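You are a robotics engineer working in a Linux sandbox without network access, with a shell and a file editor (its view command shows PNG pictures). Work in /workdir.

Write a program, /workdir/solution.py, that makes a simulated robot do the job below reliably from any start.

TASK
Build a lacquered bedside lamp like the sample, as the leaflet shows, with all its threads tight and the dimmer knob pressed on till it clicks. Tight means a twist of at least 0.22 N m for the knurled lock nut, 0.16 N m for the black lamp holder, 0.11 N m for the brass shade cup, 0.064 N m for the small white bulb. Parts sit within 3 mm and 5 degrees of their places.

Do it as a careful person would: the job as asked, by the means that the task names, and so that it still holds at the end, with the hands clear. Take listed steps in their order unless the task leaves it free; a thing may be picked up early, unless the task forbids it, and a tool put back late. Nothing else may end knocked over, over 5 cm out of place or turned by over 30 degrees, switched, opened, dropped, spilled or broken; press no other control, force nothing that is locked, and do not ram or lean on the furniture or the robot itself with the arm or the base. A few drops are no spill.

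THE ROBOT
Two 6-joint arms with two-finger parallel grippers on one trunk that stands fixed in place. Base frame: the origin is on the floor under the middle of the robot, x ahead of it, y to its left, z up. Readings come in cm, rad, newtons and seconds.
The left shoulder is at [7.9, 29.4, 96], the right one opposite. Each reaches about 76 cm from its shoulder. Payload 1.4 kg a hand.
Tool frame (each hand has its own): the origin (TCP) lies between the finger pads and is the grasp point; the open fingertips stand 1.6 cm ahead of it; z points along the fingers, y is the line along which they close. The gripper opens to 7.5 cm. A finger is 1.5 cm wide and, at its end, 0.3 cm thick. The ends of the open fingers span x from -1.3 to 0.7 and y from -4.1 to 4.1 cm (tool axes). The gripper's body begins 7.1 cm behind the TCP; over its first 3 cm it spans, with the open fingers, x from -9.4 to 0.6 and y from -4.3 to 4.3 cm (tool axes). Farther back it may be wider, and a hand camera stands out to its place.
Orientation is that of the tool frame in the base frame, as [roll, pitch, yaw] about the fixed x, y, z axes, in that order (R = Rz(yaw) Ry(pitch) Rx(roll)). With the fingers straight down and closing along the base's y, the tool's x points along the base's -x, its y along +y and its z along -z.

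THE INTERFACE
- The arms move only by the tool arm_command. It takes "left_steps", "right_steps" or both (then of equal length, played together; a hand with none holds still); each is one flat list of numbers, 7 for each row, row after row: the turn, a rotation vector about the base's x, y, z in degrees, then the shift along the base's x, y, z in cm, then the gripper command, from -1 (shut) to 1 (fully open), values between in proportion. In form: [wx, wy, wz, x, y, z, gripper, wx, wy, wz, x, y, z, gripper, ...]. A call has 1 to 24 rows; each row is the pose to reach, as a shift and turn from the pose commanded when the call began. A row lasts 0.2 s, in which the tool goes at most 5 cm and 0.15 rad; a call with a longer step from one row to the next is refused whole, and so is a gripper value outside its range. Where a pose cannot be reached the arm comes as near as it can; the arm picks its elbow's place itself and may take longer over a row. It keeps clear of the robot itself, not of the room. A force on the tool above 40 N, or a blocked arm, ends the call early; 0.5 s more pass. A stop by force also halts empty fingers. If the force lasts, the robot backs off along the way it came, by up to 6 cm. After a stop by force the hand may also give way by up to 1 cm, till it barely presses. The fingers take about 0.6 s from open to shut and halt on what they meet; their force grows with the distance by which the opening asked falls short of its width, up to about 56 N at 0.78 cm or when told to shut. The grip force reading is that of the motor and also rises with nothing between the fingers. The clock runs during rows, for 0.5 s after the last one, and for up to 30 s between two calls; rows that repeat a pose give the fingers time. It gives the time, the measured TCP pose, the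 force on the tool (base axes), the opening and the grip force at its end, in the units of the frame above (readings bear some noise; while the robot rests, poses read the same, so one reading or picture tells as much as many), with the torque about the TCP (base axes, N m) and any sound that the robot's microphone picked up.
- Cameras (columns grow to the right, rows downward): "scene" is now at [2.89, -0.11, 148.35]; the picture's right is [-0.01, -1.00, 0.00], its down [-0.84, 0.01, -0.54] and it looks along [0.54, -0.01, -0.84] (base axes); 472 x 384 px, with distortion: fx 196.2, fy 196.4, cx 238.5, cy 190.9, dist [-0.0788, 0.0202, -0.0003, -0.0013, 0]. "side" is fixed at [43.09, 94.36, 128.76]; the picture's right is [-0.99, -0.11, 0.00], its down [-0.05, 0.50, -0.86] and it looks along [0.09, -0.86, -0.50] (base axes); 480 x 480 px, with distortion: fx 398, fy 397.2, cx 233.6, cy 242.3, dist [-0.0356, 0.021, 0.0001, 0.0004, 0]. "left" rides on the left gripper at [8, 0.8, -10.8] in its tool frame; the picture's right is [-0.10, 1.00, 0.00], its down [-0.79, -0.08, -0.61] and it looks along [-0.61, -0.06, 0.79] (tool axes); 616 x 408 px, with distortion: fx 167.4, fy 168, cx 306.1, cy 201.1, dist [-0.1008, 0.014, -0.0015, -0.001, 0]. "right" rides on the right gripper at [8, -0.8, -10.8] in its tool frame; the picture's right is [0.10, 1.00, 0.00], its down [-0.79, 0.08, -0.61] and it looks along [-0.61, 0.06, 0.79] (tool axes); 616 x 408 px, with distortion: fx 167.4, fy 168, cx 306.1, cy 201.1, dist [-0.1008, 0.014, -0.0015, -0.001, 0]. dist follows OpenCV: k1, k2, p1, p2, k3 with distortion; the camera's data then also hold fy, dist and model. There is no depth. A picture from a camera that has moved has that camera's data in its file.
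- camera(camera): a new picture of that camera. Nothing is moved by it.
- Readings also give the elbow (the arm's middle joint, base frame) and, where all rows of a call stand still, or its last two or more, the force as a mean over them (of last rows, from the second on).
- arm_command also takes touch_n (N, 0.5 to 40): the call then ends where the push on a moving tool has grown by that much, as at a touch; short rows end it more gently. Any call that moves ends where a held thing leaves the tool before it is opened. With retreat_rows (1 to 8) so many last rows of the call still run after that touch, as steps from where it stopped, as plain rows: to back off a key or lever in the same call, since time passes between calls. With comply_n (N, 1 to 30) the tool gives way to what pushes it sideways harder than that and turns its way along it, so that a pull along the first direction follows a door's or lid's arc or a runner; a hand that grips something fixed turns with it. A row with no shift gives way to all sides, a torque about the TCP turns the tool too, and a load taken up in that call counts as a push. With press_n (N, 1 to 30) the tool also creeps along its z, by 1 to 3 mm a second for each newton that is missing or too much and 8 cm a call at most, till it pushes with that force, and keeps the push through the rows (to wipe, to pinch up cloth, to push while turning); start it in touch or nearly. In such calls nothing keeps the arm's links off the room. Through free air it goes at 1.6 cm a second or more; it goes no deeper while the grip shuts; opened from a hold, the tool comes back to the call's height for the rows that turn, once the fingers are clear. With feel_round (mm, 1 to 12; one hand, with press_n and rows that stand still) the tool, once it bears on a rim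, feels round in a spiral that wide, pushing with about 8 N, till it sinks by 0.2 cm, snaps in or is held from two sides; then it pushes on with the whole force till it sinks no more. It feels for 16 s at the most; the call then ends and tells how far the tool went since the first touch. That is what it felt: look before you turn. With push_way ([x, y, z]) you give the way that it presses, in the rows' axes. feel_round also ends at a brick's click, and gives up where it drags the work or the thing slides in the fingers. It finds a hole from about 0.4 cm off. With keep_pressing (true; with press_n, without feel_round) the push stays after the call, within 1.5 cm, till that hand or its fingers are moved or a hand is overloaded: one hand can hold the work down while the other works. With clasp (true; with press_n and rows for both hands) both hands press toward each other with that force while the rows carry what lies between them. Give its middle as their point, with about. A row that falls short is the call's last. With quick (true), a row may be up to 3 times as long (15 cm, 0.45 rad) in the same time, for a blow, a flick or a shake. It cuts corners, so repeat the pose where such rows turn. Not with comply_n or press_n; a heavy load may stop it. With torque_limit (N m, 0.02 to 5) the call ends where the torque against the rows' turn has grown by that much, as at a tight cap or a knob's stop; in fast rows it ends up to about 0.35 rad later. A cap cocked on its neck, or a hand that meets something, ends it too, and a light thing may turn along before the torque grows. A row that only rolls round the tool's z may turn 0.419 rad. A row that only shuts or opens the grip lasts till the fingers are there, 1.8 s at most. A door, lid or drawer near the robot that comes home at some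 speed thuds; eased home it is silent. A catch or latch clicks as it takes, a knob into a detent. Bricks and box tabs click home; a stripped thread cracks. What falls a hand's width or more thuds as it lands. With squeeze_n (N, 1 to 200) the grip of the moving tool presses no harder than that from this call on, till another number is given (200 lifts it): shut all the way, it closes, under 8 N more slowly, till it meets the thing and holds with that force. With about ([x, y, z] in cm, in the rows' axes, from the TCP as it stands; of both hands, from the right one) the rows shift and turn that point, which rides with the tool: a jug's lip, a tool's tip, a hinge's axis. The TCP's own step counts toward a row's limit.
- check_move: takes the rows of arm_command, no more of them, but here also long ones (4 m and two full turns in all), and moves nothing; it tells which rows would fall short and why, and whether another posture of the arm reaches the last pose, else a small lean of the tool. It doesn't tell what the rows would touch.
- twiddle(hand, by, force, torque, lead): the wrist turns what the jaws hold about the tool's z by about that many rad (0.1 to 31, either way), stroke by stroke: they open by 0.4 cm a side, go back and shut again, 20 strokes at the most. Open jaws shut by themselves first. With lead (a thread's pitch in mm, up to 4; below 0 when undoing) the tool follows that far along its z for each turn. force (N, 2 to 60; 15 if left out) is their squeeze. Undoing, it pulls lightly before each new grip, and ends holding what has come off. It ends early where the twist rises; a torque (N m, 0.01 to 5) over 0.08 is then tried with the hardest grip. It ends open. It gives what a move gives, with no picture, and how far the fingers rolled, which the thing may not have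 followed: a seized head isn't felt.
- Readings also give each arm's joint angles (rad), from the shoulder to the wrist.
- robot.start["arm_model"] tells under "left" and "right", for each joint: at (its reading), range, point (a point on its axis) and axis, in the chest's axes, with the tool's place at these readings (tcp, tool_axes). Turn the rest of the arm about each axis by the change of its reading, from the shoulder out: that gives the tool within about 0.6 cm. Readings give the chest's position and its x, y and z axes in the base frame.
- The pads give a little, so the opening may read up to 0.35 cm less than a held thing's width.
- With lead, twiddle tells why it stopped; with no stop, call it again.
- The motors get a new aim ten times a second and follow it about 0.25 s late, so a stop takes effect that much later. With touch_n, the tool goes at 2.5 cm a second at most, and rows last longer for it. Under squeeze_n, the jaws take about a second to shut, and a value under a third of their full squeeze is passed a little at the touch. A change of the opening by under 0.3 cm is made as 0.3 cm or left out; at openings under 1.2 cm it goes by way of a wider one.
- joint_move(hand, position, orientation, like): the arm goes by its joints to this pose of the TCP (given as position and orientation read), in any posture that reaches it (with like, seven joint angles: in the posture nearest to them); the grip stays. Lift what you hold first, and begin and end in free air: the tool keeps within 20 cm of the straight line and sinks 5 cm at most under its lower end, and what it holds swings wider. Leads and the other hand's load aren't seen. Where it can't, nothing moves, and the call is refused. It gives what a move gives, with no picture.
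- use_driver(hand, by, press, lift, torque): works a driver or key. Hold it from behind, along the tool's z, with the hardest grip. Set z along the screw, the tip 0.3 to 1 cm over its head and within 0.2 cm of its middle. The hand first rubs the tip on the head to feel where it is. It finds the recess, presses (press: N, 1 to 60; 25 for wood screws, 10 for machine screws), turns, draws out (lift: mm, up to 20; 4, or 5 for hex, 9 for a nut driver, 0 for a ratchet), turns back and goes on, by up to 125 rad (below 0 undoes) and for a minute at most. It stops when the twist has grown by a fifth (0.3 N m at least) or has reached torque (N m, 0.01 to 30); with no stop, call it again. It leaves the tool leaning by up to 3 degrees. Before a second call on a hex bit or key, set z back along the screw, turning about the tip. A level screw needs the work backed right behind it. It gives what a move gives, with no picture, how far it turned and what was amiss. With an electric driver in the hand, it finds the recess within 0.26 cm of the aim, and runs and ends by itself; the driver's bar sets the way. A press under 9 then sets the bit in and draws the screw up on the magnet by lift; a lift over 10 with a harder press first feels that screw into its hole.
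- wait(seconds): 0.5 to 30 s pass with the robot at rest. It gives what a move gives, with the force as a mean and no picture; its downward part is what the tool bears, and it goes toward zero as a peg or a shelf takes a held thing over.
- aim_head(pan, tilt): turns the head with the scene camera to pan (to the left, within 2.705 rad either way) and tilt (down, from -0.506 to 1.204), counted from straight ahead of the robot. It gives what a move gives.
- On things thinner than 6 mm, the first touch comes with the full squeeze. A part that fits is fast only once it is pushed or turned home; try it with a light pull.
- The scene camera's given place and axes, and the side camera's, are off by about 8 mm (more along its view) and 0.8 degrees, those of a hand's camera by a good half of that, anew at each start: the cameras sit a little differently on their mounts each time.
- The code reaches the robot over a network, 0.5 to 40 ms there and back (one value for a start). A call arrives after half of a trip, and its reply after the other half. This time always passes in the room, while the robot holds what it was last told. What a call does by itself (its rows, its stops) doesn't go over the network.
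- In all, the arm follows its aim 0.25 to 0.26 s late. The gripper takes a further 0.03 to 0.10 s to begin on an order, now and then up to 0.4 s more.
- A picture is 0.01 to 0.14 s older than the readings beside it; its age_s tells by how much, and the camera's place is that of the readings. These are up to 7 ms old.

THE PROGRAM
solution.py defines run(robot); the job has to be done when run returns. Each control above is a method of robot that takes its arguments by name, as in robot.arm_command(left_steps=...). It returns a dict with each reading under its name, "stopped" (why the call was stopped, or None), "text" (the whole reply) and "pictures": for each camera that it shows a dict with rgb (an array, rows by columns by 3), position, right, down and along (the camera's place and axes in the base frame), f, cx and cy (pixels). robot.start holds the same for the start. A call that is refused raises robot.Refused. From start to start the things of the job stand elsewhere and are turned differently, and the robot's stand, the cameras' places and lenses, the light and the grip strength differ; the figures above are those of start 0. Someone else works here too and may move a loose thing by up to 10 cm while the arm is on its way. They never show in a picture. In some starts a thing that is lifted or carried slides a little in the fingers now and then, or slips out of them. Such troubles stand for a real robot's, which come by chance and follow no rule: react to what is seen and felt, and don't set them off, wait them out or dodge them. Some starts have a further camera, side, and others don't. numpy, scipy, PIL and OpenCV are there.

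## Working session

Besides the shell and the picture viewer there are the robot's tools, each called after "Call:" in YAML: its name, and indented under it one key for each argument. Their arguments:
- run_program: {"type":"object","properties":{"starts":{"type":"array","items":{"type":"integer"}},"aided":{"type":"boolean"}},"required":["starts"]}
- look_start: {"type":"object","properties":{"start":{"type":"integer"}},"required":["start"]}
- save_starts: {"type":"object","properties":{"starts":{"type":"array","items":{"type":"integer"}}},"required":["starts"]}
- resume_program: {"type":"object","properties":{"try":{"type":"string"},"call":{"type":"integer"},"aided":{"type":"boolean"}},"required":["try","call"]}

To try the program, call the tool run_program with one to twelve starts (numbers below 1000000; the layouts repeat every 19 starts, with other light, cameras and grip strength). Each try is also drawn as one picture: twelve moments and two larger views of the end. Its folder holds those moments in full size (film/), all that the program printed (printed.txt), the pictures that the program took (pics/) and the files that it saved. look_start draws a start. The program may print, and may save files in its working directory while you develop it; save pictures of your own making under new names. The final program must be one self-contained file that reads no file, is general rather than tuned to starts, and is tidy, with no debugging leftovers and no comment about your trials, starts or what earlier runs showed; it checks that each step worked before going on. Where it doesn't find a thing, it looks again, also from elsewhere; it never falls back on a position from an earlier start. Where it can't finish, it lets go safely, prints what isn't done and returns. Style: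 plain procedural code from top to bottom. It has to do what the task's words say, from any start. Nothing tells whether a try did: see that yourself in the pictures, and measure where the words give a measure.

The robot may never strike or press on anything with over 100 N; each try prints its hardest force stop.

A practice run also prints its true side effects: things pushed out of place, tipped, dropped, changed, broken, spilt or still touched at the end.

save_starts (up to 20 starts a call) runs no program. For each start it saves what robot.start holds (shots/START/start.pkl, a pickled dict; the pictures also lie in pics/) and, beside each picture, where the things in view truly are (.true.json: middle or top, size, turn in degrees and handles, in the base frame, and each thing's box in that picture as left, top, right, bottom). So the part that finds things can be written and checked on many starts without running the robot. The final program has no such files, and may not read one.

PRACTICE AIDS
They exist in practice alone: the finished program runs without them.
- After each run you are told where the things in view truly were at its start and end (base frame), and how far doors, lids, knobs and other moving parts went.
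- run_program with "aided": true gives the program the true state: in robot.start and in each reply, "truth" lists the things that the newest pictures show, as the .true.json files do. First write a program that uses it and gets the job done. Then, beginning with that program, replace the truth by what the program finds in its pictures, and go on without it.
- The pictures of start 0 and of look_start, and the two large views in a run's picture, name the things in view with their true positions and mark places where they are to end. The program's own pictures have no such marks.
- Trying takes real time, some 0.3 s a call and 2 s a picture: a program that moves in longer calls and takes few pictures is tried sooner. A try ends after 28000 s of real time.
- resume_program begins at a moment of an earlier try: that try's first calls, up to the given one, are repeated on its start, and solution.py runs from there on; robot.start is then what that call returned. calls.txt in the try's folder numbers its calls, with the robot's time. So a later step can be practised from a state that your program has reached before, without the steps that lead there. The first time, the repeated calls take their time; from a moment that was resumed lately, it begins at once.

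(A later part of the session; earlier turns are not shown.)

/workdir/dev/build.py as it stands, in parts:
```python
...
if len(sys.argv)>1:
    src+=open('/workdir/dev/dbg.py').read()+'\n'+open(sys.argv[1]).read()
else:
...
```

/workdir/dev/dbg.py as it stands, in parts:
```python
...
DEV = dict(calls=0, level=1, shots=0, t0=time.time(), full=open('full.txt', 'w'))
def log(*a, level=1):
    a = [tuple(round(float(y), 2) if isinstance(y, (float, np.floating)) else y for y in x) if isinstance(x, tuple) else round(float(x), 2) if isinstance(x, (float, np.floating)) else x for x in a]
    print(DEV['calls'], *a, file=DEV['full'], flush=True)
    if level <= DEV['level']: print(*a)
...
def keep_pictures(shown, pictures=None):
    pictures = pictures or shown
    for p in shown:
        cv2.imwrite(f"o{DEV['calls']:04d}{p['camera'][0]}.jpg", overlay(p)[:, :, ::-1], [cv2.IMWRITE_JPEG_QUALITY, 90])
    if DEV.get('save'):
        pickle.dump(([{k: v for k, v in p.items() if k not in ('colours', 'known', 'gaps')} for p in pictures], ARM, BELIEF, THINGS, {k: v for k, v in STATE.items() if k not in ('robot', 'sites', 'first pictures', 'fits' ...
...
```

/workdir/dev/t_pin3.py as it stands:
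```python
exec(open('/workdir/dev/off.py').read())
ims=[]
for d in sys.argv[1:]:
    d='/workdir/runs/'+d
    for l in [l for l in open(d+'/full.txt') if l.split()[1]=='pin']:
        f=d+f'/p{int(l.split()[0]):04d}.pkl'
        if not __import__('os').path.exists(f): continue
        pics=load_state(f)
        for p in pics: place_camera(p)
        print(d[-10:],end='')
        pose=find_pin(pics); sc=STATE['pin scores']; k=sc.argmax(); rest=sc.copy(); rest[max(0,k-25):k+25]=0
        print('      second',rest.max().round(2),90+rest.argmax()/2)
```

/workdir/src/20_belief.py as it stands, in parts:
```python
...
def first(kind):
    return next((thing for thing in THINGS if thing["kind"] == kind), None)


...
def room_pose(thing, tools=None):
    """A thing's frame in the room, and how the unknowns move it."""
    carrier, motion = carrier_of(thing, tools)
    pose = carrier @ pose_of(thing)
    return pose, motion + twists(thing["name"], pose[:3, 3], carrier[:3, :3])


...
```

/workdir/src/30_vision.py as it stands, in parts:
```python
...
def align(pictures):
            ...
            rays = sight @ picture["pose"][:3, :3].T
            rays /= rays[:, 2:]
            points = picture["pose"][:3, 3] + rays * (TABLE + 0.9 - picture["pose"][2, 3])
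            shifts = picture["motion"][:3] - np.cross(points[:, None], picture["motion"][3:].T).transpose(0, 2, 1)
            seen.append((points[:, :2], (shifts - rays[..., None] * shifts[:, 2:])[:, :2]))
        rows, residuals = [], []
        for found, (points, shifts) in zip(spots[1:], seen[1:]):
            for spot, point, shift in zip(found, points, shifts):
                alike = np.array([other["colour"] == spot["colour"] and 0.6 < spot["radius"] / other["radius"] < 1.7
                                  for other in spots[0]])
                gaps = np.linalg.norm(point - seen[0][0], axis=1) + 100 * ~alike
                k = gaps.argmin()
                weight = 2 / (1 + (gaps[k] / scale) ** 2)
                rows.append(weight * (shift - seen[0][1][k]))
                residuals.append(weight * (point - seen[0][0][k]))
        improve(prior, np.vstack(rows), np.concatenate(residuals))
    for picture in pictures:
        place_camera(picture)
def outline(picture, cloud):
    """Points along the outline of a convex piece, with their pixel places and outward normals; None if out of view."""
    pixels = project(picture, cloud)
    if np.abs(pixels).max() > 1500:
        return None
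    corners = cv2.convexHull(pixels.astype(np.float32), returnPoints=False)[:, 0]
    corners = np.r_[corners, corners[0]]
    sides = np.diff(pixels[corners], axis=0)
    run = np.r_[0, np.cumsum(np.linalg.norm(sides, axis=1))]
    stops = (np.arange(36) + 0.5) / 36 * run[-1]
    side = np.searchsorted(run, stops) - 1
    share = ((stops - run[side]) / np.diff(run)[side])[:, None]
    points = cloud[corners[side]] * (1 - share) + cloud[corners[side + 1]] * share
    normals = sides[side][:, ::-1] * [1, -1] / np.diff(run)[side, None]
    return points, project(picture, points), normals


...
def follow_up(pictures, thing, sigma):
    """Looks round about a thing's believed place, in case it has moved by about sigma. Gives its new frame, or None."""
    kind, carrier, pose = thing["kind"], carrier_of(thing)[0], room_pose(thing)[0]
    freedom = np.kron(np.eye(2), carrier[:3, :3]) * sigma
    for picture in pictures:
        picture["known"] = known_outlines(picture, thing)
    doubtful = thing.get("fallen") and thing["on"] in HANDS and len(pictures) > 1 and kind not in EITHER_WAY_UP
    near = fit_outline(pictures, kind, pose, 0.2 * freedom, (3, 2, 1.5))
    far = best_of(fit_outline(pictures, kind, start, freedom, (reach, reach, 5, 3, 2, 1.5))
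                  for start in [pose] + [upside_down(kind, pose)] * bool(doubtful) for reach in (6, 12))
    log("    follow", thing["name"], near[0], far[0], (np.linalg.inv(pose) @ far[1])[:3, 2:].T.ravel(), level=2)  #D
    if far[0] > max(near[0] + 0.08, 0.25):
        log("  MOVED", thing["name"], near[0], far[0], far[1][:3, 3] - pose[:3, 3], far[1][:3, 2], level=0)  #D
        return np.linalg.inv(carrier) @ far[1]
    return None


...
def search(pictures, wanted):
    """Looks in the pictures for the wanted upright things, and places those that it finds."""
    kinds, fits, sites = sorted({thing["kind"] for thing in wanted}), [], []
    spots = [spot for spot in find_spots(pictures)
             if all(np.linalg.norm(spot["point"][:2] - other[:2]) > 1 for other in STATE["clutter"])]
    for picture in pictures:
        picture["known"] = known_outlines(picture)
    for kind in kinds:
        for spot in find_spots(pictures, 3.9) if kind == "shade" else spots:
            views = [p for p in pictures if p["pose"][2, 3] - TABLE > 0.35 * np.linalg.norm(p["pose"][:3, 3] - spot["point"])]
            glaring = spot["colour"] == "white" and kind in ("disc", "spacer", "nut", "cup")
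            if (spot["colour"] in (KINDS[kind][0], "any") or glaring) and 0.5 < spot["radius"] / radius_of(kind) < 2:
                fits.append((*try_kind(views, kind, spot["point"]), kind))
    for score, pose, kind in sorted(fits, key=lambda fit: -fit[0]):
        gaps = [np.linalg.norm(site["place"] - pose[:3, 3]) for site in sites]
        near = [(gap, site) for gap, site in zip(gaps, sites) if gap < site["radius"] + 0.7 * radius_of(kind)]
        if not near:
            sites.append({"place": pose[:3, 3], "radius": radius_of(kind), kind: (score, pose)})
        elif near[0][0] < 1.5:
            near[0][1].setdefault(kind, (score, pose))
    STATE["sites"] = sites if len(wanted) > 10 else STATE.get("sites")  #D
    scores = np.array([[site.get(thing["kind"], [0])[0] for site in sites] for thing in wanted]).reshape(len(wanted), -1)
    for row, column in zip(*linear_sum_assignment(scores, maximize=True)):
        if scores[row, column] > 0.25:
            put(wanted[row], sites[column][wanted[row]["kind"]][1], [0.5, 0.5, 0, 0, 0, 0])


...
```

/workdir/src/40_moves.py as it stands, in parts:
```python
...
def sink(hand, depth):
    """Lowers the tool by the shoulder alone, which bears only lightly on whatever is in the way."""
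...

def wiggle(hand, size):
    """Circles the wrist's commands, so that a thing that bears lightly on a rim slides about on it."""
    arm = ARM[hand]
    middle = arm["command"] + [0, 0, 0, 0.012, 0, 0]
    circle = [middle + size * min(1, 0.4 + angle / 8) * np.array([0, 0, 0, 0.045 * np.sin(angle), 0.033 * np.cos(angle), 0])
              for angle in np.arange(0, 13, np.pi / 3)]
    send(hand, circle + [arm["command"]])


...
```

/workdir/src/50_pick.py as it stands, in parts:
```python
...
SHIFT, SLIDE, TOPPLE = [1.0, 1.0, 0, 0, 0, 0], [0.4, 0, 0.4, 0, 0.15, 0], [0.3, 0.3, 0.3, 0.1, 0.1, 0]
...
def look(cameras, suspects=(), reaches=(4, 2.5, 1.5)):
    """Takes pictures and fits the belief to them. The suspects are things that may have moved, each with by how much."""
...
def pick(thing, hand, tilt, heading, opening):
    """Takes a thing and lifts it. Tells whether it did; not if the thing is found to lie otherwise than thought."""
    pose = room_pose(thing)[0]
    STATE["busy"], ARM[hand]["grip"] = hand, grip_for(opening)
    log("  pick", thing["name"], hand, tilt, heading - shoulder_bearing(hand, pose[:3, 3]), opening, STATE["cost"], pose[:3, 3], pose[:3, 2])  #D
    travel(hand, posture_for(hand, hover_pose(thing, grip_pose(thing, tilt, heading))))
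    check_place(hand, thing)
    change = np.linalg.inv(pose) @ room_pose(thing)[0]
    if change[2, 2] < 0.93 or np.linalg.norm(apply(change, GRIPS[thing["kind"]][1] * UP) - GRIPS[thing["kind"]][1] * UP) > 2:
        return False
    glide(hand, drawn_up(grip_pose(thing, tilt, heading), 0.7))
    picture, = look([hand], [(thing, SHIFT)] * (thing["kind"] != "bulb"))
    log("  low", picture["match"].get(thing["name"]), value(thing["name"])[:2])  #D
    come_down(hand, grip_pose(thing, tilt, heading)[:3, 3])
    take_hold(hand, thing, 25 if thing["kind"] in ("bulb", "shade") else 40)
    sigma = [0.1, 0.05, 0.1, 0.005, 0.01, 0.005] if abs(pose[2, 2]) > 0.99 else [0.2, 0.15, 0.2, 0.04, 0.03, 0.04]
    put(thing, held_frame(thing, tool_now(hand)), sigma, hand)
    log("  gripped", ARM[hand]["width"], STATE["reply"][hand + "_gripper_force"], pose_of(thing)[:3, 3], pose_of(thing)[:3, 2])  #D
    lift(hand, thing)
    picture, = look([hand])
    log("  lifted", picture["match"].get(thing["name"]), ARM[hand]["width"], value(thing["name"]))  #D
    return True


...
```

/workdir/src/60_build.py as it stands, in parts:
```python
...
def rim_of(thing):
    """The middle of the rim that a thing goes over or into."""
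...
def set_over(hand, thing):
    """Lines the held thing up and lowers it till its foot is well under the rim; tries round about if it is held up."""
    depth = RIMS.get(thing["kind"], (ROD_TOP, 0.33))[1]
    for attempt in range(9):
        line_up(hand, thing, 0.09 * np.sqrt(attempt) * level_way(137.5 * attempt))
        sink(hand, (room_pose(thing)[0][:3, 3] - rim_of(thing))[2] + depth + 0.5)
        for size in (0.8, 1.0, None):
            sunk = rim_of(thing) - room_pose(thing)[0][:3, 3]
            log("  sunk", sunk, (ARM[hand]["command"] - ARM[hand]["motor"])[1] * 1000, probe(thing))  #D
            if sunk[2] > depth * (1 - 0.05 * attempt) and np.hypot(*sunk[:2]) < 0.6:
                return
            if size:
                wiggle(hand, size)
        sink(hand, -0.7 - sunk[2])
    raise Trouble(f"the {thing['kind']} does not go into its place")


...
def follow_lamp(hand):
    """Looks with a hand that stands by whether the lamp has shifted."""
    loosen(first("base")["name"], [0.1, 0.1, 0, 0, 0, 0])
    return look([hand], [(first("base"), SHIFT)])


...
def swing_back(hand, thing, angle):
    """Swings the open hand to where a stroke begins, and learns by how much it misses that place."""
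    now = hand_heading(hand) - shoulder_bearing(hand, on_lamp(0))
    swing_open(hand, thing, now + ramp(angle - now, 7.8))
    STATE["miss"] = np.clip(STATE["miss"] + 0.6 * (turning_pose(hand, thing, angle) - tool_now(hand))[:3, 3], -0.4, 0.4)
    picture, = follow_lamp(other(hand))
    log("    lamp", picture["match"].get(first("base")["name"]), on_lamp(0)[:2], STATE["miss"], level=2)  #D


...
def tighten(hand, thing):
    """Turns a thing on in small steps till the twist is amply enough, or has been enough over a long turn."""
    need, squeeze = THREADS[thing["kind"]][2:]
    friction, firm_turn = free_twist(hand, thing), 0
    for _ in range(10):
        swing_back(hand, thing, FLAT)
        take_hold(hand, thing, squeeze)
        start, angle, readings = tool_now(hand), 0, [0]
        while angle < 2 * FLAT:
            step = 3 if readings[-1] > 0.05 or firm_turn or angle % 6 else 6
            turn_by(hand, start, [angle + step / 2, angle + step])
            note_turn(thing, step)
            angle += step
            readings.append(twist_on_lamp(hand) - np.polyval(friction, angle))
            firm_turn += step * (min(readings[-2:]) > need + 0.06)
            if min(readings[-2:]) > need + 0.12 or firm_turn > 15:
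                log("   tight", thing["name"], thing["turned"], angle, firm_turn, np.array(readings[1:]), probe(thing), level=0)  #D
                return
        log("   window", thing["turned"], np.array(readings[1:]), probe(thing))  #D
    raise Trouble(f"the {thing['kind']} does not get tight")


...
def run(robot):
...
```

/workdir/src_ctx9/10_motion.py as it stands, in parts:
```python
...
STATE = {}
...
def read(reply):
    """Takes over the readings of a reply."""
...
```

```bash
cd /workdir && python3 - <<'E'
import re
def sub(f,a,b):
    s=open(f).read(); assert s.count(a)==1,(f,a,s.count(a))
    open(f,'w').write(s.replace(a,b))
B='src/60_build.py'
sub(B,'''        for size in (0.8, 1.0, None):
            sunk = rim_of(thing) - room_pose(thing)[0][:3, 3]
''','''        for help_in in ("wiggle", "push", "wiggle", "push", None):
            sunk = rim_of(thing) - room_pose(thing)[0][:3, 3]
''')
sub(B,'''            if size:
                wiggle(hand, size)
''','''            if help_in == "wiggle":
                wiggle(hand)
            elif help_in == "push" and sunk[2] > 0.1:
                sink(hand, 0.8)
''')
M='src/40_moves.py'
sub(M,'def wiggle(hand, size):','def wiggle(hand):')
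sub(M,'middle + size * min(1, 0.4 + angle / 8) * np.array([0, 0, 0, 0.045 * np.sin(angle), 0.033 * np.cos(angle), 0])','middle + min(1, 0.4 + angle / 8) * np.array([0, 0, 0, 0.04 * np.sin(angle), 0.03 * np.cos(angle), 0])')
V='src/30_vision.py'
sub(V,'    if far[0] > max(near[0] + 0.08, 0.25):','    if far[0] > max(near[0] + (0.16 if thing["on"] == "base" else 0.08), 0.25):')
# names
s=open(V).read()
s=re.sub(r'\breach\b','span',s); s=re.sub(r'\breaches\b','spans',s)
s=s.replace('''np.array([other["colour"] == spot["colour"] and 0.6 < spot["radius"] / other["radius"] < 1.7
                                  for other in spots[0]])''','''np.array([each["colour"] == spot["colour"] and 0.6 < spot["radius"] / each["radius"] < 1.7
                                  for each in spots[0]])''')
s=s.replace('np.linalg.norm(spot["point"][:2] - other[:2]) > 1 for other in STATE["clutter"]','np.linalg.norm(spot["point"][:2] - each[:2]) > 1 for each in STATE["clutter"]')
s=s.replace('''    run = np.r_[0, np.cumsum(np.linalg.norm(sides, axis=1))]
    stops = (np.arange(36) + 0.5) / 36 * run[-1]
    side = np.searchsorted(run, stops) - 1
    share = ((stops - run[side]) / np.diff(run)[side])[:, None]''','''    along = np.r_[0, np.cumsum(np.linalg.norm(sides, axis=1))]
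    stops = (np.arange(36) + 0.5) / 36 * along[-1]
    side = np.searchsorted(along, stops) - 1
    share = ((stops - along[side]) / np.diff(along)[side])[:, None]''').replace('np.diff(run)[side, None]','np.diff(along)[side, None]')
open(V,'w').write(s)
P='src/50_pick.py'
s=open(P).read(); s=re.sub(r'\breaches\b','spans',s); open(P,'w').write(s)
sub(P,'''    picture, = look([hand], [(thing, SHIFT)] * (thing["kind"] != "bulb"))
    log("  low", picture["match"]''','''    look([hand], [(thing, SHIFT)] * (thing["kind"] != "bulb"))
    log("  low", DEV["last"]["match"]''')
sub(P,'''    picture, = look([hand])
    log("  lifted", picture["match"]''','''    look([hand])
    log("  lifted", DEV["last"]["match"]''')
sub(B,'''    picture, = follow_lamp(other(hand))
    log("    lamp", picture["match"]''','''    follow_lamp(other(hand))
    log("    lamp", DEV["last"]["match"]''')
sub(B,'    return look([hand], [(first("base"), SHIFT)])','    look([hand], [(first("base"), SHIFT)])')
s=open(B).read(); s=re.sub(r'\btwists\b','readings',s); open(B,'w').write(s)
sub('dev/dbg.py','    pictures = pictures or shown\n','    pictures = pictures or shown; DEV["last"] = shown[-1]\n')
E
grep -n "spans\b" src/50_pick.py; grep -n "span\b" src/30_vision.py | grep '"""\|#' ; python3 dev/build.py && python3 dev/names.py | grep -v "unused local\|shadow [xyza] \|shadow colour"; python3 dev/build.py dev/m5.py; python3 dev/t_pin3.py 024_start17
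```

```text
21:def look(cameras, suspects=(), spans=(4, 2.5, 1.5)):
26:    adjust(pictures, spans)
33:            adjust(pictures, spans)
284:        pose = find_bulb(look([hand], spans=(7, 4, 2.5, 1.5)), near)
unused ['half_width', 'run']
24_start17  pin 0.5200304985046387 4 162.20749692134098
      second 0.05 227.5
24_start17  pin 0.5761881321668625 4 162.35770409753317
      second 0.06 228.5
```

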